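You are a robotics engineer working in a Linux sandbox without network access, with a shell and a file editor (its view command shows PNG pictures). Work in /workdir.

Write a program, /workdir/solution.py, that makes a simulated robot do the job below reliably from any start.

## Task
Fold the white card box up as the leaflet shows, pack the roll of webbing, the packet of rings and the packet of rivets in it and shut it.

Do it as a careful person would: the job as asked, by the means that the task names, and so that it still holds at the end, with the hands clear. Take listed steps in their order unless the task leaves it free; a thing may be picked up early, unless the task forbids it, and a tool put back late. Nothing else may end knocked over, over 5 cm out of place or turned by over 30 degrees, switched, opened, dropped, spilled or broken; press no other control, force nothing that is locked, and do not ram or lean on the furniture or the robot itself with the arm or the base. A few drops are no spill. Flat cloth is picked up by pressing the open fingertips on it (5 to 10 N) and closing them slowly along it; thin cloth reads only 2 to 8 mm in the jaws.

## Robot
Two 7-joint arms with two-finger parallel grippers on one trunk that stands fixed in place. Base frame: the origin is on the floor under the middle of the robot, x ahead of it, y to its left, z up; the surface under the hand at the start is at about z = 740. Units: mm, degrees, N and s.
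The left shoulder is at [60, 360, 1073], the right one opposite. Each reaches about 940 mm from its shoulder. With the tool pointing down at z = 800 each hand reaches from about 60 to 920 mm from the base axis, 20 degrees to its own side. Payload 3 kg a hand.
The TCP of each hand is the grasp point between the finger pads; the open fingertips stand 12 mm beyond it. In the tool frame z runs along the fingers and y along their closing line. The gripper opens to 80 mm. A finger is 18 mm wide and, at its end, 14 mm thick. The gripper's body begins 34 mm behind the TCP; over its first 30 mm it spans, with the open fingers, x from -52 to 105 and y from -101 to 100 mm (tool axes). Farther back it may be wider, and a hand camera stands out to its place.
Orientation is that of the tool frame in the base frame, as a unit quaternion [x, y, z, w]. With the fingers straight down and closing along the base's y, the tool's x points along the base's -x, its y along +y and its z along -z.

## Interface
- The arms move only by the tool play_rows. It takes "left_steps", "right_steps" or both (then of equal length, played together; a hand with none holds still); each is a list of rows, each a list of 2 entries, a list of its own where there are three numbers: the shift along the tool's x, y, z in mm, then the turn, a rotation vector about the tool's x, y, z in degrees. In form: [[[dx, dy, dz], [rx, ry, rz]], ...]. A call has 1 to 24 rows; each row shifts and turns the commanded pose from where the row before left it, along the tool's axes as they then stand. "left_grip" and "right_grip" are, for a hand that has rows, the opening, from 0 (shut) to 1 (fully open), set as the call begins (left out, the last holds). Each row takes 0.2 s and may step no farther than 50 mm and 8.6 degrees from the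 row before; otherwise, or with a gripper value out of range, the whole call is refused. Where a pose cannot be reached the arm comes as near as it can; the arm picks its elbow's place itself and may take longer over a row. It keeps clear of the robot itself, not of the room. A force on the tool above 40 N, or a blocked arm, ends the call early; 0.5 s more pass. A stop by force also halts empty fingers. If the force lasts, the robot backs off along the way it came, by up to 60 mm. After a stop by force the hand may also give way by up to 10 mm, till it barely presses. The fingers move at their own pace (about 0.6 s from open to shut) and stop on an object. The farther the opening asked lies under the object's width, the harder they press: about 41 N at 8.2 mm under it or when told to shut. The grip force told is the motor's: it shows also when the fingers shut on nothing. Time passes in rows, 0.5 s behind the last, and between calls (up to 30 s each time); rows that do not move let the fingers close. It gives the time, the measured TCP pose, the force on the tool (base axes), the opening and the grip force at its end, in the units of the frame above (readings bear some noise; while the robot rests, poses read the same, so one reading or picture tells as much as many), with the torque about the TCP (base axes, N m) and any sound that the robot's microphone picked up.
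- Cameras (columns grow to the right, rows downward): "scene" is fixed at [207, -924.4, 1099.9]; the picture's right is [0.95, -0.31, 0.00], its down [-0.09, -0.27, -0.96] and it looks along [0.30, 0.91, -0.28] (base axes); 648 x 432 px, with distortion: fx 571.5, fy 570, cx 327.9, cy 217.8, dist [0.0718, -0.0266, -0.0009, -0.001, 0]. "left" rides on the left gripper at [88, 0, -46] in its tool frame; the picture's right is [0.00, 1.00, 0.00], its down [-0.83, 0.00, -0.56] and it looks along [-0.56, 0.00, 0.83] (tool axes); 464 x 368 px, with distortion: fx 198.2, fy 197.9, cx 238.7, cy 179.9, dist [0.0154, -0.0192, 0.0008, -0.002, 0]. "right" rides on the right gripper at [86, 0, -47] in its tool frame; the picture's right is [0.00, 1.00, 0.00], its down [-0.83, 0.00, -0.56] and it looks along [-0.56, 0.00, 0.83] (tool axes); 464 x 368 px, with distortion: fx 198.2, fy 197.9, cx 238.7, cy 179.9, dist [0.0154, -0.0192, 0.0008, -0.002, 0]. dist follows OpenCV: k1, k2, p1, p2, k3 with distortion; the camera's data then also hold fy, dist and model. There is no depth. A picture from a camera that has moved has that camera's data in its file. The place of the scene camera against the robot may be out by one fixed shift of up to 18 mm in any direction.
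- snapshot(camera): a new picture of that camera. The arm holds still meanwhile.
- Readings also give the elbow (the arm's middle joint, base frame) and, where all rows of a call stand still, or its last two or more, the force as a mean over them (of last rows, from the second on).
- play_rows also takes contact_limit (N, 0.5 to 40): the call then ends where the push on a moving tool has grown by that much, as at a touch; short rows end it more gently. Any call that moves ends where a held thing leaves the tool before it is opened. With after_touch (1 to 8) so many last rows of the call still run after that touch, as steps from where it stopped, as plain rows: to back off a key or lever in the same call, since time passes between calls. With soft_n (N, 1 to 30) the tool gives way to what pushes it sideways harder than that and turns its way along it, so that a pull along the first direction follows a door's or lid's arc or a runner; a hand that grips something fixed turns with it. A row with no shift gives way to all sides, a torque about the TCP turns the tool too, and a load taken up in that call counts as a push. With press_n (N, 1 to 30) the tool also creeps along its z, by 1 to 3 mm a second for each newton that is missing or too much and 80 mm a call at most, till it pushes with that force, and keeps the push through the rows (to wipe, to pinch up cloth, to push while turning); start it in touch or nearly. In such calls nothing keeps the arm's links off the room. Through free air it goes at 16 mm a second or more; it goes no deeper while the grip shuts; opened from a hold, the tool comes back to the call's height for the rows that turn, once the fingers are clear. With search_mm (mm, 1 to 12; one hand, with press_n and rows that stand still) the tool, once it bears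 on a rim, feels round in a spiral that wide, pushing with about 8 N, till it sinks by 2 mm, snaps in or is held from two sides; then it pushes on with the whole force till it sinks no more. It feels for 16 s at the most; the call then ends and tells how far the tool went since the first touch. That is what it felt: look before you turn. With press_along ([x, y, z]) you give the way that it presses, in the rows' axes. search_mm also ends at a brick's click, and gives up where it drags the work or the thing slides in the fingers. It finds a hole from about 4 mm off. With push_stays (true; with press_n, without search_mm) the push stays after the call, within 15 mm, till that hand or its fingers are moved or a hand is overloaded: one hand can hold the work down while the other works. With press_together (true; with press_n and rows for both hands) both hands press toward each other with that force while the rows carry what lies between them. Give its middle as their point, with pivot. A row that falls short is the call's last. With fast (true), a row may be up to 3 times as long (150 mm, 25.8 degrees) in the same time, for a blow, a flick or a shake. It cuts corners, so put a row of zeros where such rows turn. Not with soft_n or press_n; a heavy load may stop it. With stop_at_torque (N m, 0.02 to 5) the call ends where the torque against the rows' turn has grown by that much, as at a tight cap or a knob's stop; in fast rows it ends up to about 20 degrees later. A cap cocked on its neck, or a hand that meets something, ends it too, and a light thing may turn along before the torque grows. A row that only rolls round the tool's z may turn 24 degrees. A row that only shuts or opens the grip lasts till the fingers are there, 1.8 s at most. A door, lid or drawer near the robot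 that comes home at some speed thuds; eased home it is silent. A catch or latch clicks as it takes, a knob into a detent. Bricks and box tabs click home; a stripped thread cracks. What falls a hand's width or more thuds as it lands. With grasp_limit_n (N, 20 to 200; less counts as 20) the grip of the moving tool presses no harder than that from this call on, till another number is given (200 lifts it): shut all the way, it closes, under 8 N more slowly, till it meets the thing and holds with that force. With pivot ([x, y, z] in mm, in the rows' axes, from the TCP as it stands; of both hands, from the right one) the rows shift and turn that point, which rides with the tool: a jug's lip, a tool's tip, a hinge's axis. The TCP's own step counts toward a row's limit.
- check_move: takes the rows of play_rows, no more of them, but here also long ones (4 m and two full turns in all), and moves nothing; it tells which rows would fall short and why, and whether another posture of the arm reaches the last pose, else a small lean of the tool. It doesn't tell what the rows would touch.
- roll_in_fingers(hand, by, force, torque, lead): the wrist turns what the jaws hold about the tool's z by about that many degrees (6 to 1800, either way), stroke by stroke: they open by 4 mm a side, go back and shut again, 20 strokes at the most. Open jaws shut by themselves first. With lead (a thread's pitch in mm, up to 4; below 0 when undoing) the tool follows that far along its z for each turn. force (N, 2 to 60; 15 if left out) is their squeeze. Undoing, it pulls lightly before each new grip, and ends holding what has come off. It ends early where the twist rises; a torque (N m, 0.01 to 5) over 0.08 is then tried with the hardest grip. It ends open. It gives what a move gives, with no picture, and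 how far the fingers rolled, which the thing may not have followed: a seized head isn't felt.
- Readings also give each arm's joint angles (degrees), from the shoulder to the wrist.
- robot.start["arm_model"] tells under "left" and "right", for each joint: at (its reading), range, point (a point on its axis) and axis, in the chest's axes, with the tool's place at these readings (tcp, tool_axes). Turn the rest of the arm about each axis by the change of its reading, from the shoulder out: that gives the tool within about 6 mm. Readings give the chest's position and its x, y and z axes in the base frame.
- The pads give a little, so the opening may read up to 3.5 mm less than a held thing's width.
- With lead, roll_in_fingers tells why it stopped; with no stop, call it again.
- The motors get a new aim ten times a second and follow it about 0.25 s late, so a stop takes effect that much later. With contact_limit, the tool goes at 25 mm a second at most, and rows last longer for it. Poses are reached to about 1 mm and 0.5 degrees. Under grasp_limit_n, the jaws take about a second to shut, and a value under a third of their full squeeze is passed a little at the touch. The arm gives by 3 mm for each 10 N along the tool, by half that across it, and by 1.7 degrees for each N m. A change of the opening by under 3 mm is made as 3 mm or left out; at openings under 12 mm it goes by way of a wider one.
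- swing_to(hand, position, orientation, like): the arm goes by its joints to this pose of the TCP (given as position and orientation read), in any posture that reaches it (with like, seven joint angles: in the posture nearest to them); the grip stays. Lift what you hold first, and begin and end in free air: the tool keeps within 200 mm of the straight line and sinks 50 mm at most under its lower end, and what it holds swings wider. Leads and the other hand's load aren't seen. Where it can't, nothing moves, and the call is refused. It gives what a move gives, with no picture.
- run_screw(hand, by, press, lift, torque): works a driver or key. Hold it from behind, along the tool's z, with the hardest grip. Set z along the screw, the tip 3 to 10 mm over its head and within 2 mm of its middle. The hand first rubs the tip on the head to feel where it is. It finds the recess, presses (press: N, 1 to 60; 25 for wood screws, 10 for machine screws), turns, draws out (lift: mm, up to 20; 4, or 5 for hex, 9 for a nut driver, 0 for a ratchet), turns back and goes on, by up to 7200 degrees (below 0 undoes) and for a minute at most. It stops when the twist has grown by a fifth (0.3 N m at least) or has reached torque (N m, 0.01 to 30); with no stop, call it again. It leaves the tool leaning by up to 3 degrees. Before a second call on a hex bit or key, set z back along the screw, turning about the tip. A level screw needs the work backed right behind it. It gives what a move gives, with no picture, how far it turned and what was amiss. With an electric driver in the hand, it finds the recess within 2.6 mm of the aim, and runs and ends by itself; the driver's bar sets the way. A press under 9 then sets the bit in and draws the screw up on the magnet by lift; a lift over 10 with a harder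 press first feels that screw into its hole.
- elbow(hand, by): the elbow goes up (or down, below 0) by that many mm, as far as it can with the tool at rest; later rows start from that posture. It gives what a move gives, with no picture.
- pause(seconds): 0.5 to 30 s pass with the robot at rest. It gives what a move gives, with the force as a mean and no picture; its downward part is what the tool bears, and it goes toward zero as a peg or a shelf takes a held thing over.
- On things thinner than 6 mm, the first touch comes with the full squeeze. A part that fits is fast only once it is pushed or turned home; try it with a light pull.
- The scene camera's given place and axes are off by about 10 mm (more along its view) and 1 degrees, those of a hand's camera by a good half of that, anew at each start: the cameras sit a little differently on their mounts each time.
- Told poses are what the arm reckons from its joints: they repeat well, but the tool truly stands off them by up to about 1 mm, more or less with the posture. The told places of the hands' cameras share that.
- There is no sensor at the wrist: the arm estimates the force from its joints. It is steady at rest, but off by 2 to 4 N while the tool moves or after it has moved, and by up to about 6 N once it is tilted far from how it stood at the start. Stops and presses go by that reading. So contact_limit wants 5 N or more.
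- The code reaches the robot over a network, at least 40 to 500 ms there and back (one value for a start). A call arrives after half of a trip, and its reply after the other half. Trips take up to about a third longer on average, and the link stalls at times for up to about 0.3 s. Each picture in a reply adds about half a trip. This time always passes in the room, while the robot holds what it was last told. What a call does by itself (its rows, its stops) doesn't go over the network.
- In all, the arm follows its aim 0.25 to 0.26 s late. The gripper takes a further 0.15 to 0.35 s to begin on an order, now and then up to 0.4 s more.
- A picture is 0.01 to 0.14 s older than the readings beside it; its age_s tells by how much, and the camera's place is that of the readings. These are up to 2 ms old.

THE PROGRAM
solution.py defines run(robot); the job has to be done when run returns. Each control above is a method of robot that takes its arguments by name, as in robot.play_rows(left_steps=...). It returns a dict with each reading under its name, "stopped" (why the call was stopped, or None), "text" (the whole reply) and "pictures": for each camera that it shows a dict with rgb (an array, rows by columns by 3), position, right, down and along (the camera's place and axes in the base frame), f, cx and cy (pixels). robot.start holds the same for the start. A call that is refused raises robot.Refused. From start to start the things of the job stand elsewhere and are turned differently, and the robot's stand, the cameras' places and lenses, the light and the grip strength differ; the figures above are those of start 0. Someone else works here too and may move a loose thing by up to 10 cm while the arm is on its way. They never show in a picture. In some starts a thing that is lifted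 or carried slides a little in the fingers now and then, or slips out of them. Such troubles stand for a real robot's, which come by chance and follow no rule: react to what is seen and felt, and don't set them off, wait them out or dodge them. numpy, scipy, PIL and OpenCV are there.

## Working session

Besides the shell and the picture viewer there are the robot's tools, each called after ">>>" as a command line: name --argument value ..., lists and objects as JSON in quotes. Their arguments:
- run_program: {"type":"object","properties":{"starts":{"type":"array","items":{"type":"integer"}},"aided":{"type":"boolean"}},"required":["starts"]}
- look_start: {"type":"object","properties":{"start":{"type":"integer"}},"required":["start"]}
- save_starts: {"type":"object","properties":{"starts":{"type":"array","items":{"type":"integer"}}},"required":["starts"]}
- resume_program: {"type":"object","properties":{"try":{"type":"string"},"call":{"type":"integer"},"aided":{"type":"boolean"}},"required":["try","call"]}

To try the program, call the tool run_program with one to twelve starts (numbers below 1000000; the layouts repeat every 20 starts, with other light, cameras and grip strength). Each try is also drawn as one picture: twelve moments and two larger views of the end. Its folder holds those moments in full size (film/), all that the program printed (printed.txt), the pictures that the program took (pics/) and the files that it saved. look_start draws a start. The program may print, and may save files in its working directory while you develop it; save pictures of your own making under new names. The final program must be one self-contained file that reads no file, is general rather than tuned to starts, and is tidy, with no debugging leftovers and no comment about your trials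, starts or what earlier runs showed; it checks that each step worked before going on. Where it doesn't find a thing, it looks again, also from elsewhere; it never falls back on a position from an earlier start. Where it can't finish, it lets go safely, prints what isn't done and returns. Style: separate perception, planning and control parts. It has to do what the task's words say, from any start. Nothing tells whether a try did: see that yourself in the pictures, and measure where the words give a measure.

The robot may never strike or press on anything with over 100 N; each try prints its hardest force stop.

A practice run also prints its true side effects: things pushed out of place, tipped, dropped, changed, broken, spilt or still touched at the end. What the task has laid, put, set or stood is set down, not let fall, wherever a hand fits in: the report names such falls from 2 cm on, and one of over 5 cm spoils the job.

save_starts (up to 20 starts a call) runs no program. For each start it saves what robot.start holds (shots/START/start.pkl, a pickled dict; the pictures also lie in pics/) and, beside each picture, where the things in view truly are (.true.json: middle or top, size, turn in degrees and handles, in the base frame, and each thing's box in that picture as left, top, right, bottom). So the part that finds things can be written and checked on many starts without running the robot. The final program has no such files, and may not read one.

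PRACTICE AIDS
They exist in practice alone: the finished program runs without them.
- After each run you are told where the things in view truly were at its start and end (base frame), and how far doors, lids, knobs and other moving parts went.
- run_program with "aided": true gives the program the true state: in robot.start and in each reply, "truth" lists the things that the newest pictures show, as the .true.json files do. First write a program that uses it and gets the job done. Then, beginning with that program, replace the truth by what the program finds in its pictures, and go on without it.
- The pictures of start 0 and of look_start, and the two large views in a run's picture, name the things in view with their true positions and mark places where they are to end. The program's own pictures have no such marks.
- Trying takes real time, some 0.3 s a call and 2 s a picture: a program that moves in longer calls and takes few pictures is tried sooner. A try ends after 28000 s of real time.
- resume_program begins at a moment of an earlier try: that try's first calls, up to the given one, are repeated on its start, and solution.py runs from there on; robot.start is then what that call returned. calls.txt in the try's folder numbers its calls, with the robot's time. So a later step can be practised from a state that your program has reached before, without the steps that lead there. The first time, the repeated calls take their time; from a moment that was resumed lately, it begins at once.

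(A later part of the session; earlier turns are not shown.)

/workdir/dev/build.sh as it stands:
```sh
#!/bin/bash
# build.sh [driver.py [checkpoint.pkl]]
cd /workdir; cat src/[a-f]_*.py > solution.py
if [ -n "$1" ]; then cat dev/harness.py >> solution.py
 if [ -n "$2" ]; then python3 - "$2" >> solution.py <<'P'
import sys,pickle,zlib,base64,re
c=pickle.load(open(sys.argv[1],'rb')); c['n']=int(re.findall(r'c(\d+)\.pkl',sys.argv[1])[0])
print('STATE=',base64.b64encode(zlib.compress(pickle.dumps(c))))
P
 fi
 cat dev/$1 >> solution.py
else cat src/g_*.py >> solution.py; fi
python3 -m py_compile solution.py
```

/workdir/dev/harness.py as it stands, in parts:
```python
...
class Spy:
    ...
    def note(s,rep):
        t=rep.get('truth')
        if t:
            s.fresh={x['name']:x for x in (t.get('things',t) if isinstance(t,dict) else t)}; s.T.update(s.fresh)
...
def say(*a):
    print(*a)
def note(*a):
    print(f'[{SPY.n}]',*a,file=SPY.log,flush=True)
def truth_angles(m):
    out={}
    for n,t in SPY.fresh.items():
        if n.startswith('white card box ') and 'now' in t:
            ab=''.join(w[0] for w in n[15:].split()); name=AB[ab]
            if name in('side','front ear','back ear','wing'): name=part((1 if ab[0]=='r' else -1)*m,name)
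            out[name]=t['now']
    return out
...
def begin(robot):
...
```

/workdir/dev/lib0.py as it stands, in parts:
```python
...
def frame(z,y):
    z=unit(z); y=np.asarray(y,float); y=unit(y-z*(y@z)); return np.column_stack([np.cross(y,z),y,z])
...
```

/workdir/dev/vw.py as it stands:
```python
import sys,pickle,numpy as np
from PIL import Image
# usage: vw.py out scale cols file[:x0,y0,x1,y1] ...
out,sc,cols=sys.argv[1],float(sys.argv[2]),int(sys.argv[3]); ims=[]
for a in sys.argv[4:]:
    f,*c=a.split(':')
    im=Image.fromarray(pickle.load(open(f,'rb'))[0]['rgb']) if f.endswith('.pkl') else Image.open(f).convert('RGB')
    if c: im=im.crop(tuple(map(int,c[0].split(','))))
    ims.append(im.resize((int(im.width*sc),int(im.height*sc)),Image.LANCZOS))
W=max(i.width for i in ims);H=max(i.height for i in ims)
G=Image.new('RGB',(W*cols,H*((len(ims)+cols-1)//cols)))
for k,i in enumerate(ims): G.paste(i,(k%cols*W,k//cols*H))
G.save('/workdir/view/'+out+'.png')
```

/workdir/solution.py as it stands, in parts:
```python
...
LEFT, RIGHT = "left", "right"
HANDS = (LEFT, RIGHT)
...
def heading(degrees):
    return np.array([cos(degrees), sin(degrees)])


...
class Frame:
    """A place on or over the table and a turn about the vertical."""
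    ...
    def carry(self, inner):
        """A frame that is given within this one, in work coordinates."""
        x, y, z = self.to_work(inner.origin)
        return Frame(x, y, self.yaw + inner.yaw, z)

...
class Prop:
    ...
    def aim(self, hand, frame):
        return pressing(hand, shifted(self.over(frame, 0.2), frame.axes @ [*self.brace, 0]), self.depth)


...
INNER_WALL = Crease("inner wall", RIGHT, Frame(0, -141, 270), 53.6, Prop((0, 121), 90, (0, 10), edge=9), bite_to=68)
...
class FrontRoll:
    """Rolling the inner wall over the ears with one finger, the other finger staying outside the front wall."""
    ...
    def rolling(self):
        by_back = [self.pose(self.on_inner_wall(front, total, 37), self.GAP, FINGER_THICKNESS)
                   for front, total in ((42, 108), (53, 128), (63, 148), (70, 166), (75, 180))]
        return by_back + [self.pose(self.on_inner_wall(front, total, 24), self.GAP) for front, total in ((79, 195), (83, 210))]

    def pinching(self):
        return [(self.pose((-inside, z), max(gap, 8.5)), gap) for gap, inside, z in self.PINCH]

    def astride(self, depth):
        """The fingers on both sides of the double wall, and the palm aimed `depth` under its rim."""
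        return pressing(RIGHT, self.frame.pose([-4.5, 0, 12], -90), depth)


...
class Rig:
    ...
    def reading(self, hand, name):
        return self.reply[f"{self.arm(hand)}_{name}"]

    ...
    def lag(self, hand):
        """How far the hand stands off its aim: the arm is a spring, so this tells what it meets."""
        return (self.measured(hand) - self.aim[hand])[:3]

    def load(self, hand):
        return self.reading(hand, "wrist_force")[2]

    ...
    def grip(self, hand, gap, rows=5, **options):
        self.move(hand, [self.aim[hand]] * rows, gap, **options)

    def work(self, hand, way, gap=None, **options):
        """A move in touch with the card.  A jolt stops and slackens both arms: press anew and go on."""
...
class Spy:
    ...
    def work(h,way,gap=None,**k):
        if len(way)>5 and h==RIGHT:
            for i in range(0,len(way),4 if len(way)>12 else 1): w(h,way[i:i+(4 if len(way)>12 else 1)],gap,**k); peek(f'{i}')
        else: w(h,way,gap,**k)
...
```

```bash
cd /workdir && for r in 036 037 038; do echo == $r; cut -c1-260 runs/${r}_start0/printed.txt | tail -32; done; sed -n '/^def front/,$p' runs/038_start0/solution.py | tail -60; cat runs/060_start4/printed.txt; tail -32 runs/060_start4/calls.txt | cut -c1-200
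```

```text
== 036
[3] hold t=196 L: d[ 1.9 -0.3  7.3] F[-1.6  0.9 18.1] g79.6 F: d[-0.3  0.1  0.1] F[-1.6 -0.4  1.2] g80.0  
bite dz 0.28 z0 0.30 dr -1.1 f [ -3.8 -11.6   4.7] left [-0.4 -2.9  3.6]
    bitten iw=22 lbe=89 lfe=89 rbe=88 rs=82 wt=3 [([490.0, -48.0, 741.0], -2.0, 0)]
[15] p1 t=225 L: d[2.7 1.4 7.4] F[-1.1  4.  18.6] g79.6 F: d[-0.6 -0.4  0. ] F[-3.  -2.1  0.6] g55.8  
     fw=26 iw=47 lbe=89 lfe=89 rbe=88 rfe=88 wt=15 [([491.0, -48.0, 742.0], -2.0, 0)]
[17] p2 t=231 L: d[2.7 1.2 7.3] F[-0.9  3.9 18.2] g79.6 F: d[-0.4  0.6  1. ] F[-2.8  0.   2.4] g56.0  
     fw=76 iw=86 lbe=89 lfe=89 ls=82 rbe=88 rfe=88 wt=17 [([491.0, -48.0, 741.0], -2.0, 0)]
[19] p3 t=233 L: d[2.7 1.2 7.3] F[-1.   3.5 18.2] g79.6 F: d[-0.7 -0.1  3.4] F[-3.8 -0.3  7.4] g56.0  
    (79, 195) fw=80 iw=90 lbe=89 lfe=91 ls=82 rbe=88 rfe=90 rs=82 wt=17 [([491.0, -48.0, 741.0], -2.0, 0)]
[21] p3 t=235 L: d[2.7 1.1 7.3] F[-1.   3.7 18.3] g79.6 F: d[-0.3  0.6  2.3] F[-4.2 -0.5  5.5] g56.0  
    (83, 210) fw=85 iw=105 lbe=89 lfe=89 ls=85 rbe=88 rfe=89 rs=85 wt=16 [([491.0, -48.0, 741.0], -2.0, 0)]
[25] p5 t=240 L: d[-0.3  0.9  0.2] F[ 0.  -1.9  0.2] g80.0 F: d[-0.3  0.6  1.5] F[-2.1 -0.6  3.6] g36.0  
    (222, 23) fw=86 iw=113 lbe=89 lfe=89 ls=86 rbe=88 rfe=89 rs=86 wt=13 [([491.0, -51.0, 741.0], -2.0, 0)]
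[27] p5 t=242 L: d[-0.4  0.9  0.3] F[-0.3 -1.5  0.4] g80.0 F: d[-0.3 -0.3  1.8] F[-2.9 -0.2  5.3] g21.0  
    (235, 20) fw=90 iw=126 lbe=89 lfe=90 ls=86 rbe=88 rfe=90 rs=86 wt=13 [([491.0, -50.0, 741.0], -2.0, 0)]
[29] p5 t=245 L: d[-0.5  0.8  0.4] F[-0.3 -1.9  0.5] g80.0 F: d[-0.3 -0.4  5.5] F[-5.5 -1.2 15.4] g18.4  
    (248, 18) fw=90 iw=128 lbe=89 lfe=90 ls=86 rbe=88 rfe=90 rs=86 wt=19 [([491.0, -50.0, 741.0], -2.0, 0)]
[31] p5 t=247 L: d[-0.7  0.8  0.5] F[-0.1 -1.8  0.1] g80.0 F: d[-0.1 -0.3  8. ] F[-7.1 -3.6 22.6] g16.8  
    (260, 14) fw=90 iw=126 lbe=89 lfe=90 ls=87 rbe=88 rfe=90 rs=87 wt=32 [([491.0, -50.0, 741.0], -2.0, 0)]
[33] p5 t=249 L: d[-0.6  0.8  0.5] F[-0.1 -1.9  0.2] g80.0 F: d[ 0.8 -0.8  7.9] F[-4.  -3.7 22.1] g11.2  
    (270, 10) fw=90 iw=122 lbe=89 lfe=90 ls=87 rbe=88 rfe=90 rs=87 wt=53 [([491.0, -50.0, 741.0], -2.0, 0)]
    rest fw=87 iw=105 lbe=89 lfe=89 ls=88 l=2 rbe=88 rfe=89 rs=88 wt=35 [([488.0, -65.0, 803.0], -2.0, 13)]
MARK front 37
== 037
     fw=90 iw=126 lbe=89 lfe=90 ls=86 rbe=88 rfe=90 rs=86 wt=13 [([491.0, -50.0, 741.0], -2.0, 0)]
[2] 26,33 t=245 L: d[ 0.1 -0.1  0. ] F[-0.4 -1.6  0.2] g80.0 F: d[-0.6 -0.3 -0.6] F[-1.3  1.6  3.3] g26.2  
     fw=90 iw=128 lbe=89 lfe=90 ls=86 rbe=88 rfe=90 rs=86 wt=13 [([491.0, -50.0, 741.0], -2.0, 0)]
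[4] 28,14 t=249 L: d[ 0.  -0.1  0. ] F[-0.1 -1.1  0.4] g80.0 F: d[-0.  -1.2 -0.6] F[-3.4  0.1  8.7] g29.6  
     fw=90 iw=129 lbe=89 lfe=90 ls=87 rbe=88 rfe=90 rs=87 wt=21 [([491.0, -52.0, 742.0], -2.0, 0)]
[6] 20,13 t=252 L: d[ 0.  -0.1  0. ] F[ 0.6 -0.7 -0.5] g80.0 F: d[-0.4 -0.6  0.1] F[-3.7  1.7  7.9] g27.8  
     fw=90 iw=129 lbe=89 lfe=90 ls=87 l=-1 rbe=88 rfe=90 rs=87 wt=24 [([491.0, -54.0, 745.0], -2.0, 2)]
[8] 14,13 t=254 L: d[ 0.  -0.1  0. ] F[ 0.4 -0.8 -0.5] g80.0 F: d[-0.1 -0.8 -0.1] F[-2.1  0.8  6.6] g25.8  
     fw=90 iw=128 lbe=89 lfe=90 ls=88 l=-1 rbe=88 rfe=90 rs=88 wt=29 [([490.0, -55.0, 750.0], -2.0, 6)]
[10] 10,13 t=257 L: d[ 0.  -0.1  0. ] F[ 0.5 -0.8 -0.4] g80.0 F: d[ 0.  -1.3 -0.6] F[-2.6 -0.1  7.6] g23.6  
     fw=90 iw=127 lbe=89 lfe=90 ls=88 l=-1 rfe=90 rs=88 wt=35 [([491.0, -55.0, 754.0], -2.0, 9)]
[12] 10,13 t=259 L: d[0.1 0.  0. ] F[ 0.4 -0.8 -0.5] g80.0 F: d[-0.5 -1.  -1.5] F[-1.5  0.7  3.9] g9.0  
     fw=91 iw=122 lbe=89 lfe=90 ls=88 rbe=88 rfe=90 rs=88 wt=57 [([490.0, -51.0, 742.0], -2.0, 0)]
[16] 10,13 t=262 L: d[ 0.1 -0.1  0. ] F[ 0.5 -0.8 -0.8] g80.0 F: d[-0.5 -0.7 -1.5] F[-0.8  1.3  4.2] g12.2  
     fw=90 iw=120 lbe=89 lfe=90 ls=88 rbe=88 rfe=90 rs=88 wt=56 [([490.0, -52.0, 741.0], -2.0, 0)]
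[18] 10,8 t=265 L: d[-0.1 -0.1  0.1] F[ 0.5 -1.  -0.7] g80.0 F: d[-0.3 -0.6  3.2] F[-3.6 -1.8 13.7] g12.4  
     fw=90 iw=119 lbe=89 lfe=90 ls=88 rbe=88 rfe=90 rs=88 wt=56 [([490.0, -52.0, 741.0], -2.0, 0)]
[20] 10,4 t=267 L: d[-0.3 -0.1  0.2] F[ 0.3 -0.9 -0.7] g80.0 F: d[ 0.1 -0.1  6.9] F[-7.2 -2.  24.6] g13.0  
     fw=90 iw=112 lbe=89 lfe=90 ls=88 rbe=88 rfe=90 rs=88 wt=62 [([491.0, -52.0, 742.0], -2.0, 0)]
[22] 10,0 t=270 L: d[-0.4  0.   0.2] F[ 0.6 -1.  -0.7] g80.0 F: d[ 0.3 -0.4  9.9] F[-6.9 -1.4 31.6] g13.2  
     fw=90 iw=106 lbe=89 lfe=90 ls=88 rbe=88 rfe=90 rs=88 wt=70 [([491.0, -52.0, 742.0], -2.0, 0)]
[24] 10,12 t=272 L: d[ 0.  -0.1  0. ] F[ 0.6 -0.9 -0.6] g80.0 F: d[-0.3 -0.5 -1.4] F[-3.   1.   3.4] g12.4  
     fw=90 iw=110 lbe=89 lfe=90 ls=88 rbe=88 rfe=90 rs=88 wt=66 [([491.0, -52.0, 742.0], -2.0, 0)]
[26] 40,14 t=276 L: d[ 0.1 -0.1  0. ] F[ 0.4 -0.9 -0.7] g80.0 F: d[-0.4 -0.4 -1.9] F[0.1 0.8 2.8] g40.0  
     fw=87 iw=93 lbe=89 lfe=89 ls=86 rbe=88 rfe=89 rs=87 wt=46 [([490.0, -49.0, 742.0], -2.0, 0)]
[28] 70,14 t=279 L: d[ 0.1 -0.1  0. ] F[ 0.5 -0.8 -0.7] g80.0 F: d[-0.4 -1.1 -1.4] F[-1.4 -2.2  4.6] g70.0  
     fw=88 iw=77 lbe=89 lfe=89 ls=86 rbe=88 rfe=89 rs=86 wt=43 [([491.0, -45.0, 741.0], -2.0, 0)]
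    rest fw=52 iw=76 lbe=88 lfe=88 ls=86 rbe=88 rfe=88 rs=86 wt=37 [([492.0, -24.0, 742.0], -2.0, 0)]
== 038
[6] 10,3 t=266 L: d[-0.3 -0.1  0.1] F[ 0.4 -0.8 -0.5] g80.0 F: d[ 2.5 -0.5  8.3] F[ 0.4 -2.2 22.5] g11.6  
     fw=90 iw=120 lbe=88 lfe=90 ls=88 l=-2 rbe=88 rs=88 wt=57 [([491.0, -52.0, 748.0], -3.0, 5)]
   grip 11.4
[8] 10,0 t=269 L: d[-0.4  0.   0.2] F[ 0.5 -0.9 -0.6] g80.0 F: d[ 3.3 -0.1 11. ] F[ 0.  -2.7 30.8] g11.2  
     fw=90 iw=120 lbe=88 lfe=90 ls=88 l=-2 rbe=88 rs=88 wt=59 [([491.0, -51.0, 749.0], -3.0, 5)]
   grip 9.9
[10] 10,-2 t=271 L: d[-0.4 -0.1  0.2] F[ 0.5 -0.9 -0.8] g80.0 F: d[ 3.7  0.1 12.8] F[ 1.  -3.3 35.7] g11.0  
     fw=90 iw=118 lbe=88 lfe=90 ls=88 l=-2 rbe=88 rs=88 wt=61 [([491.0, -51.0, 749.0], -3.0, 5)]
   grip 9.3
[12] 10,-3.5 t=273 L: d[-0.4  0.   0.2] F[ 0.6 -1.  -0.8] g80.0 F: d[ 4.   0.4 12.5] F[ 0.9 -3.2 35.1] g11.2  ['heard: click, click']
     bw=-3 fw=90 iw=100 lfe=90 ls=89 l=-2 rs=89 wt=80 [([491.0, -50.0, 751.0], -3.0, 7)]
 10.3
right_joint angles: [-10.0, 32.9, 30.9, 135.0, -47.6, 22.3, 64.1]
right_elbow: [295.1, -357.9, 1299.9]
right joints allow a turn about the tool's z of: [130.0, -290.0]
chest position: [-0.3, 0.1, 1072.9]
chest axes: [[1.0, 0.0, 0.0005], [0.0, 1.0, 0.0], [-0.0005, 0.0, 1.0]]
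heard: click, click
   grip 10.3
[14] 10,-3.5 t=276 L: d[-0.4  0.   0.2] F[ 0.5 -0.8 -0.7] g80.0 F: d[ 3.8  0.9 12.5] F[ 0.1 -1.1 32.9] g10.6  
     bw=-3 fw=90 iw=100 lfe=90 ls=89 l=-2 rs=89 wt=80 [([490.0, -50.0, 751.0], -3.0, 6)]
   grip 24.8
[16] 10,12 t=279 L: d[ 0.  -0.1  0. ] F[ 0.5 -0.8 -0.7] g80.0 F: d[-0.7  0.2 -0.6] F[-2.5 -0.1  0.2] g11.6  
     fw=90 iw=99 lbe=88 lfe=90 ls=89 rbe=88 rs=89 wt=80 [([490.0, -51.0, 742.0], -2.0, 0)]
   grip 0.2
[18] 40,14 t=282 L: d[ 0.  -0.1 -0.1] F[ 0.5 -0.9 -0.7] g80.0 F: d[-0.4  0.3 -1.3] F[-1.8  0.9  0.2] g39.6  
     fw=90 iw=99 lbe=88 lfe=90 ls=89 rbe=88 rs=89 wt=80 [([490.0, -50.0, 742.0], -2.0, 0)]
   grip 0.1
[20] 70,14 t=286 L: d[0. 0. 0.] F[ 0.5 -0.8 -0.9] g80.0 F: d[-0.2  0.3 -1.7] F[-0.9 -1.3 -0.2] g69.6  
     fw=90 iw=99 lbe=88 lfe=90 ls=89 rbe=88 rs=89 wt=80 [([490.0, -49.0, 742.0], -2.0, 0)]
   grip 0.0
    rest fw=90 iw=99 lbe=88 lfe=90 ls=89 rbe=88 rs=89 wt=80 [([490.0, -49.0, 742.0], -2.0, 0)]
[187] STOP ['roll_front', 'work', 'work'] stopped in row 3 (right hand): the force on the tool passed its limit at 40 N (the readings are from after the stop); the commanded pose is 
[215] STOP ['latch', 'work', 'work'] stopped in row 3 (left hand): the force on the tool passed its limit at 41 N (the readings are from after the stop); the commanded pose is n
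[217] STOP ['latch', 'work', 'work'] stopped in row 15 (left hand): the force on the tool passed its limit at 40 N (the readings are from after the stop); the commanded pose is 
[219] STOP ['latch', 'work', 'work'] stopped in row 14 (left hand): the force on the tool passed its limit at 40 N (the readings are from after the stop); the commanded pose is 
locking the front wall: stopped in row 14 (left hand): the force on the tool passed its limit at 40 N (the readings are from after the stop); the commanded pose is now the measured one
END GiveUp locking the front wall
199 474.7 s play_rows
200 475.2 s snapshot
201 478.4 s play_rows
202 480.3 s play_rows
203 482.8 s play_rows
204 483.9 s play_rows
205 485.2 s play_rows
206 485.7 s snapshot
207 487.9 s play_rows
208 488.3 s snapshot
209 490.6 s play_rows
210 492.6 s play_rows
211 493.2 s snapshot
212 495.7 s play_rows
213 496.2 s snapshot
214 498.7 s play_rows
215 500.2 s play_rows
216 502.0 s play_rows
217 506.0 s play_rows
218 507.7 s play_rows
219 511.6 s play_rows
220 515.2 s play_rows
221 517.1 s play_rows
222 518.2 s play_rows
223 519.4 s swing_to
224 523.5 s play_rows
225 525.1 s play_rows
226 526.3 s play_rows
227 527.5 s swing_to
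228 530.1 s play_rows
229 532.9 s play_rows
230 533.4 s snapshot
```

```bash
cd /workdir && python3 -c "
import pickle
d=pickle.load(open('runs/060_start4/v230.pkl','rb'))
for k,v in d['truth'].items():
    if 'box' in k: print(k,v)
" | cut -c1-330; sed -n '/^def run/,$p' runs/038_start0/solution.py; python3 dev/vw.py a 1 2 runs/060_start4/pics/*scene*.png 2>&1 | tail -1; ls runs/060_start4/pics | tail -12
```

```text
white card box {'name': 'white card box', 'centre': [429.0, 105.0, 742.0], 'size': [183.0, 173.0, 3.0], 'yaw': -169.0, 'tilt': 0, 'foot_top_z': [740.0, 743.0]}
white card box inside {'name': 'white card box inside', 'top': [429.0, 104.0, 743.0], 'size': [156.0, 136.0], 'yaw': -169.0}
white card box inner wall {'name': 'white card box inner wall', 'centre': [411.0, 197.0, 795.0], 'handles': [[414.0, 181.0, 799.0]], 'moves': 'turns', 'axis': [0.98, 0.19, 0.0], 'pivot': [407.0, 221.0, 789.0], 'now': 73.2, 'shut_open': [90.0, 0.0]}
white card box left side {'name': 'white card box left side', 'centre': [519.0, 123.0, 767.0], 'moves': 'turns', 'axis': [0.19, -0.98, 0.0], 'pivot': [519.0, 123.0, 742.0], 'now': 88.5, 'shut_open': [90.0, 0.0]}
white card box left front ear {'name': 'white card box left front ear', 'centre': [475.0, 201.0, 768.0], 'handles': [[452.0, 198.0, 758.0]], 'moves': 'turns', 'axis': [0.03, 0.0, 1.0], 'pivot': [504.0, 204.0, 768.0], 'now': 86.2, 'shut_open': [90.0, 0.0]}
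white card box wall top {'name': 'white card box wall top', 'centre': [407.0, 221.0, 785.0], 'moves': 'turns', 'axis': [0.98, 0.19, 0.0], 'pivot': [407.0, 221.0, 782.0], 'now': 40.0, 'shut_open': [90.0, 0.0]}
white card box lid flap {'name': 'white card box lid flap', 'centre': [489.0, -211.0, 742.0], 'handles': [[491.0, -224.0, 742.0]], 'moves': 'turns', 'axis': [-0.98, -0.19, 0.0], 'pivot': [485.0, -190.0, 741.0], 'now': 0.0, 'shut_open': [90.0, 0.0]}
white card box left back ear {'name': 'white card box left back ear', 'centre': [507.0, 34.0, 768.0], 'handles': [[486.0, 28.0, 758.0]], 'moves': 'turns', 'axis': [-0.03, 0.0, -1.0], 'pivot': [535.0, 41.0, 768.0], 'now': 86.1, 'shut_open': [90.0, 0.0]}
white card box front wall {'name': 'white card box front wall', 'centre': [409.0, 206.0, 762.0], 'moves': 'turns', 'axis': [0.98, 0.19, 0.0], 'pivot': [412.0, 191.0, 741.0], 'now': 52.1, 'shut_open': [90.0, 0.0]}
white card box right lid wing {'name': 'white card box right lid wing', 'centre': [365.0, -133.0, 742.0], 'handles': [[353.0, -148.0, 742.0]], 'moves': 'turns', 'axis': [-0.19, 0.98, 0.0], 'pivot': [384.0, -126.0, 741.0], 'now': 0.2, 'shut_open': [90.0, 0.0]}
white card box right front ear {'name': 'white card box right front ear', 'centre': [349.0, 178.0, 770.0], 'handles': [[371.0, 185.0, 768.0]], 'moves': 'turns', 'axis': [0.1, 0.02, -1.0], 'pivot': [321.0, 170.0, 768.0], 'now': 84.2, 'shut_open': [90.0, 0.0]}
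white card box right side {'name': 'white card box right side', 'centre': [336.0, 88.0, 767.0], 'moves': 'turns', 'axis': [-0.19, 0.98, 0.0], 'pivot': [339.0, 88.0, 742.0], 'now': 84.3, 'shut_open': [90.0, 0.0]}
white card box right back ear {'name': 'white card box right back ear', 'centre': [380.0, 8.0, 770.0], 'handles': [[402.0, 10.0, 768.0]], 'moves': 'turns', 'axis': [-0.1, -0.02, 1.0], 'pivot': [352.0, 6.0, 768.0], 'now': 83.8, 'shut_open': [90.0, 0.0]}
def run(robot):
    g=Rig(robot); g.snap(); B=g.box(); g.angles()
    def P(gap,z): return B.pose([0,-88.4+gap/2,z],180)
    def step(gap,z,cmd=None,d=0,**kw):
        q=by(P(gap,z),[-.27*d,-.1*d,0]); r=g.move('F',[(g.cmd['F']+q)/2,q,q,q],cmd or gap,mm=3,tag=f'{gap},{z}',**kw); g.see(); 
        if 'click' in r['text']: print(r['text'][-300:])
        print('   grip',r['right_gripper_force'])
    step(10,13,16,grasp_limit_n=200); step(10,6,16,d=5);step(10,3,9,d=8); step(10,0,9,d=11); step(10,-2,9,d=13); step(10,-3.5,9,d=14.5); step(10,-3.5,5,d=14.5)
    step(10,12,12); step(40,14); step(70,14); g.move('F',[P(70,100)]); g.see('rest','c')
240_scene.json
240_scene.png
246_scene.json
246_scene.png
248_scene.json
248_scene.png
251_scene.json
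251_scene.png
253_scene.json
253_scene.png
271_left.json
271_left.png
```

```bash
cd /workdir && cat > dev/dl.py <<'E'
def fine(tag=''):
    rig=JOB.rig; SPY.snapshot(camera='scene'); a=truth_angles(rig.mirror); f,r,i=[a.get(k,np.nan) for k in('front wall','rim','inner wall')]
    t=51*heading(f)+7*heading(f+r)+53*heading(f+r+i); b=SPY.fresh.get('white card box',{})
    note(f'{tag:14s} fw {f:.1f} r {r:.1f} iw {i:.1f} tab {-t[0]:.1f} {t[1]+1.4:.1f} s {a.get("near side",0):.0f} {a.get("far side",0):.0f} tilt {b.get("tilt")} gap {rig.gap(RIGHT)} g {rig.reading(RIGHT,"gripper_force")} clicks {rig.clicks}',
         *[f'{h[0]} lag{rig.lag(h)} F{np.array(rig.reading(h,"wrist_force"))}' for h in HANDS if rig.aim[h][2]<100])
E
cat > dev/d2.py <<'E'
def run(robot):
    j=begin(robot); rig=j.rig; SPY.n=184
    hinge=replace(j.box.frame.carry(INNER_WALL.hinge),z=-.04).carry(Frame(-2.8)); roll=FrontRoll(hinge)
    rig.aim[RIGHT]=roll.rolling()[-1]; rig.aim[LEFT]=rig.bearing_down[LEFT]=INNER_WALL.holder.aim(LEFT,j.box.frame)
    try:
        fine('start')
        for pose,gap in roll.pinching():
            rig.work(RIGHT,[(rig.aim[RIGHT]+pose)/2,pose,pose],gap); fine(f'gap {gap}')
        rig.grip(RIGHT,15,rows=3); fine('15')
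        rig.work(RIGHT,[roll.astride(0)],mm=4); fine('astride')
        for d in (6,9,11):
            rig.work(RIGHT,[roll.astride(d)],mm=2); fine(f'd {d}')
        for g in (12,9,7):
            rig.grip(RIGHT,g,rows=8); fine(f'g {g}')
        for k in range(4):
            robot.pause(seconds=10); fine('dwell')
        for d in (12,13):
            rig.work(RIGHT,[roll.astride(d)],mm=.5); fine(f'd {d}')
            robot.pause(seconds=10); fine('dwell')
        for g in (12,9,12,6):
            rig.grip(RIGHT,g,rows=8); fine(f'g {g}')
    except (GiveUp,Trouble) as e: say('END',type(e).__name__,e)
E
sed -i 's#if \[ -n "$1" \]; then cat dev/harness.py >> solution.py#if [ -n "$1" ]; then cat dev/harness.py dev/dl.py >> solution.py#' dev/build.sh; bash dev/build.sh d2.py runs/059_start4/c133.pkl
```

```text
(no output)
```

>>> resume_program --try "060_start4" --call 184 --aided true

```text
start 4: the program ran to its end; ended at 493 s after 28 calls; force stops 0; side effects: set box front is still touched; set box inner is still touched; set box back is still touched; set box roll is still touched; picture: runs/061_start4/film.png
truly, at the start (base frame, mm): white card box middle [475.0, 110.0, 741.0], turned 157.0 degrees; roll of webbing middle [356.0, -367.0, 750.0], turned 50.0 degrees; white card box inside top [474.0, 108.0, 743.0], turned 157.0 degrees; packet of rings middle [470.0, -269.0, 750.0], turned 89.0 degrees; packet of rivets middle [663.0, 385.0, 750.0], turned 170.0 degrees; white card box front wall middle [518.0, 213.0, 741.0], turned to -0.0 degrees (shut 90.0, open 0.0); white card box wall top middle [530.0, 240.0, 741.0], turned to -0.0 degrees (shut 90.0, open 0.0); white card box right front ear middle [411.0, 259.0,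 741.0], turned to -0.0 degrees (shut 90.0, open 0.0); white card box inner wall middle [541.0, 266.0, 741.0], turned to -0.0 degrees (shut 90.0, open 0.0); white card box right side middle [367.0, 155.0, 741.0], turned to 0.0 degrees (shut 90.0, open 0.0); white card box left front ear middle [626.0, 168.0, 741.0], turned to -0.0 degrees (shut 90.0, open 0.0); white card box left side middle [583.0, 64.0, 741.0], turned to 0.0 degrees (shut 90.0, open 0.0); white card box back wall middle [431.0, 6.0, 741.0], turned to -0.0 degrees (shut 90.0, open 0.0); white card box right back ear middle [324.0, 52.0, 741.0], turned to 0.0 degrees (shut 90.0, open 0.0); white card box left lid wing middle [487.0, -137.0, 741.0], turned to 0.0 degrees (shut 90.0, open 0.0); white card box left back ear middle [539.0, -39.0, 741.0], turned to 0.0 degrees (shut 90.0, open 0.0)
truly, at the end (base frame, mm): white card box middle [427.0, 103.0, 741.0], turned -169.0 degrees; roll of webbing middle [356.0, -367.0, 750.0], turned 50.0 degrees; white card box inside top [428.0, 102.0, 743.0], turned -169.0 degrees; packet of rings middle [476.0, -352.0, 750.0], turned 88.0 degrees; packet of rivets middle [663.0, 385.0, 750.0], turned 170.0 degrees; white card box front wall middle [411.0, 188.0, 767.0], turned to 90.1 degrees (shut 90.0, open 0.0); white card box inner wall middle [413.0, 182.0, 770.0], turned to 112.3 degrees (shut 90.0, open 0.0); white card box back wall middle [448.0, -7.0, 741.0], turned to -0.0 degrees (shut 90.0, open 0.0); white card box wall top middle [412.0, 185.0, 794.0], turned to 67.5 degrees (shut 90.0, open 0.0); white card box left front ear middle [474.0, 197.0, 768.0], turned to 89.7 degrees (shut 90.0, open 0.0); white card box right front ear middle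 [350.0, 174.0, 768.0], turned to 89.7 degrees (shut 90.0, open 0.0); white card box left back ear middle [506.0, 31.0, 768.0], turned to 86.2 degrees (shut 90.0, open 0.0); white card box right back ear middle [381.0, 7.0, 768.0], turned to 83.8 degrees (shut 90.0, open 0.0); white card box lid middle [468.0, -112.0, 741.0], turned to 0.0 degrees (shut 90.0, open 0.0); white card box left side middle [518.0, 120.0, 767.0], turned to 88.6 degrees (shut 90.0, open 0.0); white card box right side middle [337.0, 86.0, 767.0], turned to 88.2 degrees (shut 90.0, open 0.0)
truly, parts that move: white card box front wall turns from 90 (shut) to 0 (open) degrees: -0 at the start, -0.7 to 90.5 on the way, 90.1 at the end; white card box wall top turns from 90 (shut) to 0 (open) degrees: -0 at the start, -0 to 67.6 on the way, 67.5 at the end; white card box right front ear turns from 90 (shut) to 0 (open) degrees: -0 at the start, -0 to 90.4 on the way, 89.7 at the end; white card box inner wall turns from 90 (shut) to 0 (open) degrees: -0 at the start, -0 to 126.5 on the way, 112.3 at the end; white card box right side turns from 90 (shut) to 0 (open) degrees: 0 at the start, 0 to 88.2 on the way, 88.2 at the end; white card box left front ear turns from 90 (shut) to 0 (open) degrees: -0 at the start, -0 to 90 on the way, 89.7 at the end; white card box left side turns from 90 (shut) to 0 (open) degrees: 0 at the start, 0 to 88.6 on the way, 88.6 at the end; white card box back wall turns from 90 (shut) to 0 (open) degrees: -0 at the start, -0 to 3.3 on the way, -0 at the end
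[212] STOP ['grip'] stopped in row 4 (left hand): the held thing left the tool; the commanded pose is now the measured one
END Stopped stopped in row 4 (left hand): the held thing left the tool; the commanded pose is now the measured one
```

```bash
cd /workdir && cat $(ls -d runs/* | tail -1)/log.txt
```

```text
[185] start          fw 87.7 r 19.5 iw 102.9 tab 45.9 32.5 s 84 88 tilt 0 gap 56.0 g 0.5 clicks 0 l lag[2.4 0.3 7.1] F[ 0.  -3.4 14.5] r lag[-0.5  1.   2.2] F[-0.2  0.9  8. ]
[187] gap 46         fw 88.0 r 16.8 iw 107.8 tab 44.7 30.6 s 84 88 tilt 0 gap 46.0 g 0.0 clicks 0 l lag[ 2.1 -0.5  7.3] F[-0.3 -1.5 14. ] r lag[0.  1.4 1.3] F[0.8 0.9 5.6]
[189] gap 36         fw 88.6 r 15.9 iw 112.6 tab 42.8 27.2 s 84 88 tilt 0 gap 36.0 g 0.1 clicks 0 l lag[ 1.8 -1.   7.4] F[ 0.1  0.3 14.1] r lag[-0.5  0.9  1.6] F[ 0.7 -0.1  5.1]
[191] gap 27         fw 89.3 r 15.7 iw 117.0 tab 40.6 23.7 s 85 88 tilt 0 gap 27.2 g 0.4 clicks 0 l lag[ 1.7 -1.3  7.4] F[ 0.1  0.9 14.3] r lag[-0.3  1.6  1.1] F[-0.2 -0.7  4.5]
[193] gap 21         fw 90.5 r 16.2 iw 122.2 tab 37.3 19.2 s 85 88 tilt 0 gap 22.8 g 10.4 clicks 0 l lag[ 1.7 -1.3  7.4] F[ 0.4  0.8 14.1] r lag[-0.8 -0.4  2.4] F[-4.2  3.3  9.5]
[195] gap 16         fw 90.5 r 23.7 iw 126.5 tab 29.3 12.6 s 86 88 tilt 0 gap 17.8 g 10.3 clicks 0 l lag[ 1.7 -1.2  7.4] F[ 0.3  0.7 14.1] r lag[-0.5 -0.5  4.7] F[-2.4  3.9 14.3]
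[197] gap 11         fw 90.5 r 37.3 iw 125.4 tab 20.1 7.2 s 87 88 tilt 0 gap 13.8 g 17.5 clicks 0 l lag[ 1.7 -1.2  7.4] F[ 0.3  0.8 14.1] r lag[-0.3 -0.1  4.2] F[-1.9  0.7 13.7]
[199] gap 5          fw 90.5 r 50.5 iw 123.5 tab 11.0 4.0 s 88 88 tilt 0 gap 9.8 g 23.2 clicks 0 l lag[ 1.7 -1.2  7.4] F[ 0.4  0.7 14. ] r lag[-0.3 -0.6  6. ] F[-2.9  3.1 18.8]
[201] 15             fw 89.7 r 42.9 iw 118.7 tab 21.5 7.3 s 88 88 tilt 0 gap 15.2 g 2.1 clicks 0 l lag[ 1.7 -1.3  7.4] F[-0.2  1.1 14.2] r lag[-0.3  0.7  6.7] F[ 2.1 -3.7  1.6]
[203] astride        fw 90.5 r 47.2 iw 122.6 tab 14.6 4.9 s 88 88 tilt 0 gap 15.8 g 3.4 clicks 0 l lag[ 1.7 -1.3  7.4] F[-0.1  1.1 14.1] r lag[-0.6  0.2  1.7] F[-0.1  1.2  5. ]
[205] d 6            fw 90.3 r 49.5 iw 121.2 tab 13.9 4.6 s 88 88 tilt 0 gap 15.5 g 3.1 clicks 0 l lag[ 1.7 -1.3  7.4] F[ 0.1  1.4 13.7] r lag[1.2 0.6 5.7] F[ 1.5 -1.9 17.2]
[207] d 9            fw 90.0 r 52.6 iw 118.3 tab 13.9 4.3 s 88 88 tilt 0 gap 15.5 g 2.6 clicks 0 l lag[ 1.7 -1.3  7.4] F[-0.1  1.1 14.3] r lag[2.  0.8 8.4] F[ 4.  -2.  21.6]
[209] d 11           fw 89.7 r 57.2 iw 114.0 tab 14.0 3.9 s 88 88 tilt 0 gap 16.0 g 3.8 clicks 0 l lag[ 1.6 -1.3  7.4] F[ 0.4  1.6 13.2] r lag[ 2.4  1.1 10. ] F[ 2.6 -2.2 28.5]
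[211] g 12           fw 90.0 r 60.6 iw 114.3 tab 10.8 3.0 s 88 88 tilt 0 gap 13.0 g 8.2 clicks 0 l lag[ 1.6 -1.3  7.4] F[ 0.3  1.5 13.6] r lag[ 2.3 -0.2  9.9] F[ 1.1 -0.1 29.4]
```

```bash
cd /workdir && cat > dev/d2.py <<'E'
def run(robot):
    j=begin(robot); rig=j.rig; SPY.n=209
    hinge=replace(j.box.frame.carry(INNER_WALL.hinge),z=-.04).carry(Frame(-2.8)); roll=FrontRoll(hinge)
    rig.aim[RIGHT]=roll.astride(11); rig.aim[LEFT]=rig.bearing_down[LEFT]=INNER_WALL.holder.aim(LEFT,j.box.frame)
    try:
        def G(g,d): rig.work(RIGHT,[roll.astride(d)]*6,g,mm=1); fine(f'g {g} d {d}')
        G(12,11); G(8,11)
        for k in range(3):
            robot.pause(seconds=10); fine('dwell')
        for d in (12,13):
            G(None,d)
            robot.pause(seconds=10); fine('dwell')
        for g in (13,8,13,5,0):
            G(g,13)
    except (GiveUp,Trouble) as e: say('END',type(e).__name__,e)
E
bash dev/build.sh d2.py runs/059_start4/c133.pkl
```

```text
(no output)
```

>>> resume_program --try "061_start4" --call 209 --aided true

```text
start 4: the program ran to its end; ended at 575 s after 28 calls; force stops 0; side effects: set box front is still touched; set box inner is still touched; set box back is still touched; set box roll is still touched; picture: runs/062_start4/film.png
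truly, at the start (base frame, mm): white card box middle [475.0, 110.0, 741.0], turned 157.0 degrees; roll of webbing middle [356.0, -367.0, 750.0], turned 50.0 degrees; white card box inside top [474.0, 108.0, 743.0], turned 157.0 degrees; packet of rings middle [470.0, -269.0, 750.0], turned 89.0 degrees; packet of rivets middle [663.0, 385.0, 750.0], turned 170.0 degrees; white card box front wall middle [518.0, 213.0, 741.0], turned to -0.0 degrees (shut 90.0, open 0.0); white card box wall top middle [530.0, 240.0, 741.0], turned to -0.0 degrees (shut 90.0, open 0.0); white card box right front ear middle [411.0, 259.0, 741.0], turned to -0.0 degrees (shut 90.0, open 0.0); white card box inner wall middle [541.0, 266.0, 741.0], turned to -0.0 degrees (shut 90.0, open 0.0); white card box right side middle [367.0, 155.0, 741.0], turned to 0.0 degrees (shut 90.0, open 0.0); white card box left front ear middle [626.0, 168.0, 741.0], turned to -0.0 degrees (shut 90.0, open 0.0); white card box left side middle [583.0, 64.0, 741.0], turned to 0.0 degrees (shut 90.0, open 0.0); white card box back wall middle [431.0, 6.0, 741.0], turned to -0.0 degrees (shut 90.0, open 0.0); white card box right back ear middle [324.0, 52.0, 741.0], turned to 0.0 degrees (shut 90.0, open 0.0); white card box left lid wing middle [487.0, -137.0, 741.0], turned to 0.0 degrees (shut 90.0, open 0.0); white card box left back ear middle [539.0, -39.0, 741.0], turned to 0.0 degrees (shut 90.0, open 0.0)
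truly, at the end (base frame, mm): white card box middle [427.0, 103.0, 741.0], turned -169.0 degrees; roll of webbing middle [356.0, -367.0, 750.0], turned 50.0 degrees; white card box inside top [428.0, 102.0, 743.0], turned -169.0 degrees; packet of rivets middle [663.0, 385.0, 750.0], turned 170.0 degrees; white card box front wall middle [411.0, 189.0, 767.0], turned to 89.7 degrees (shut 90.0, open 0.0); white card box inner wall middle [412.0, 182.0, 768.0], turned to 96.5 degrees (shut 90.0, open 0.0); white card box back wall middle [448.0, -7.0, 741.0], turned to -0.0 degrees (shut 90.0, open 0.0); white card box wall top middle [412.0, 185.0, 793.0], turned to 84.0 degrees (shut 90.0, open 0.0); white card box right front ear middle [350.0, 174.0, 767.0], turned to 89.6 degrees (shut 90.0, open 0.0); white card box left back ear middle [505.0, 32.0, 767.0], turned to 86.1 degrees (shut 90.0, open 0.0); white card box right back ear middle [381.0, 7.0, 767.0], turned to 83.8 degrees (shut 90.0, open 0.0); white card box lid middle [468.0, -112.0, 742.0], turned to 0.1 degrees (shut 90.0, open 0.0); white card box left side middle [518.0, 121.0, 767.0], turned to 89.1 degrees (shut 90.0, open 0.0); white card box right side middle [337.0, 86.0, 767.0], turned to 89.1 degrees (shut 90.0, open 0.0); white card box left lid wing middle [574.0, -95.0, 742.0], turned to 0.1 degrees (shut 90.0, open 0.0); white card box right lid wing middle [364.0, -135.0, 742.0], turned to 0.2 degrees (shut 90.0, open 0.0)
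truly, parts that move: white card box front wall turns from 90 (shut) to 0 (open) degrees: -0 at the start, -0 to 90.5 on the way, 89.7 at the end; white card box wall top turns from 90 (shut) to 0 (open) degrees: -0 at the start, -0 to 86.7 on the way, 84 at the end; white card box right front ear turns from 90 (shut) to 0 (open) degrees: -0 at the start, -0 to 90.4 on the way, 89.6 at the end; white card box inner wall turns from 90 (shut) to 0 (open) degrees: -0 at the start, -0 to 126.5 on the way, 96.5 at the end; white card box right side turns from 90 (shut) to 0 (open) degrees: 0 at the start, 0 to 89.1 on the way, 89.1 at the end; white card box left front ear turns from 90 (shut) to 0 (open) degrees: -0 at the start, -0 to 90 on the way, 89.6 at the end; white card box left side turns from 90 (shut) to 0 (open) degrees: 0 at the start, 0 to 89.1 on the way, 89.1 at the end; white card box back wall turns from 90 (shut) to 0 (open) degrees: -0 at the start, -0 to -0 on the way, -0 at the end
```

```bash
cd /workdir && cat $(ls -d runs/* | tail -1)/log.txt
```

```text
[211] g 12 d 11      fw 90.0 r 60.5 iw 114.5 tab 10.7 3.0 s 88 88 tilt 0 gap 13.0 g 8.4 clicks 0 l lag[ 1.9 -1.4  7.2] F[ 0.2  1.3 13.8] r lag[ 2.2 -0.   9.7] F[ 0.9 -0.3 28.9]
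[213] g 8 d 11       fw 90.0 r 70.3 iw 109.8 tab 6.5 1.8 s 88 88 tilt 0 gap 9.2 g 9.3 clicks 0 l lag[ 1.9 -1.4  7.2] F[-0.2  0.7 14.6] r lag[ 1.7 -1.8  8.9] F[ 2.5  4.  23.4]
[214] dwell          fw 89.8 r 80.3 iw 100.1 tab 6.5 0.6 s 89 89 tilt 0 gap 9.2 g 9.3 clicks 0 l lag[ 1.9 -1.4  7.2] F[-0.2  0.7 14.6] r lag[ 1.7 -1.8  8.9] F[ 2.5  4.  23.4]
[215] dwell          fw 90.1 r 80.6 iw 99.8 tab 6.5 0.5 s 89 89 tilt 0 gap 9.2 g 9.3 clicks 0 l lag[ 1.9 -1.4  7.2] F[-0.2  0.7 14.6] r lag[ 1.7 -1.8  8.9] F[ 2.5  4.  23.4]
[216] dwell          fw 90.2 r 80.9 iw 99.5 tab 6.5 0.5 s 89 89 tilt 0 gap 9.2 g 9.3 clicks 0 l lag[ 1.9 -1.4  7.2] F[-0.2  0.7 14.6] r lag[ 1.7 -1.8  8.9] F[ 2.5  4.  23.4]
[218] g None d 12    fw 90.1 r 81.5 iw 98.9 tab 6.6 0.4 s 89 89 tilt 0 gap 9.5 g 9.3 clicks 0 l lag[ 1.9 -1.1  7.2] F[-0.1  0.4 14. ] r lag[ 1.6 -1.3  8.5] F[-3.5  2.  26.8]
[219] dwell          fw 90.0 r 85.2 iw 95.3 tab 6.5 -0.0 s 89 89 tilt 0 gap 9.5 g 9.3 clicks 0 l lag[ 1.9 -1.1  7.2] F[-0.1  0.4 14. ] r lag[ 1.6 -1.3  8.5] F[-3.5  2.  26.8]
[221] g None d 13    fw 90.0 r 85.5 iw 95.0 tab 6.5 -0.0 s 89 89 tilt 0 gap 9.5 g 8.9 clicks 0 l lag[ 1.9 -1.1  7.2] F[ 0.1  0.4 13.6] r lag[ 2.  -1.1  9.5] F[ 1.2  2.  26.7]
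[222] dwell          fw 90.0 r 86.7 iw 93.8 tab 6.5 -0.2 s 89 89 tilt 0 gap 9.5 g 8.9 clicks 0 l lag[ 1.9 -1.1  7.2] F[ 0.1  0.4 13.6] r lag[ 2.  -1.1  9.5] F[ 1.2  2.  26.7]
[224] g 13 d 13      fw 89.5 r 85.2 iw 93.9 tab 7.8 0.1 s 89 89 tilt 0 gap 13.5 g 0.1 clicks 0 l lag[ 1.9 -1.1  7.1] F[-0.7  0.  14.3] r lag[ 2.4 -0.9  9.8] F[ 0.1 -1.2  3.2]
[226] g 8 d 13       fw 89.6 r 85.4 iw 95.1 tab 6.5 0.0 s 89 89 tilt 0 gap 9.2 g 24.6 clicks 0 l lag[ 1.9 -1.1  7.1] F[-0.6  0.  14.3] r lag[ 2.4 -1.3  9.8] F[-0.1 -0.8  3.2]
[228] g 13 d 13      fw 89.5 r 84.0 iw 95.2 tab 7.7 0.2 s 89 89 tilt 0 gap 13.2 g 0.1 clicks 0 l lag[ 1.9 -1.1  7.1] F[-0.7  0.1 14.3] r lag[ 2.3 -1.4  9.9] F[-0.3 -0.9  3.9]
[230] g 5 d 13       fw 89.7 r 84.1 iw 96.5 tab 6.4 0.2 s 89 89 tilt 0 gap 9.2 g 27.5 clicks 0 l lag[ 1.9 -1.1  7.1] F[-0.6  0.  14.3] r lag[ 2.3 -1.2  9.9] F[ 0.  -0.9  3.5]
[232] g 0 d 13       fw 89.7 r 84.0 iw 96.5 tab 6.5 0.2 s 89 89 tilt 0 gap 9.0 g 42.0 clicks 0 l lag[ 1.8 -1.1  7.1] F[-0.7  0.1 14.3] r lag[ 2.3 -1.3  9.9] F[ 0.7 -1.3  1.9]
```

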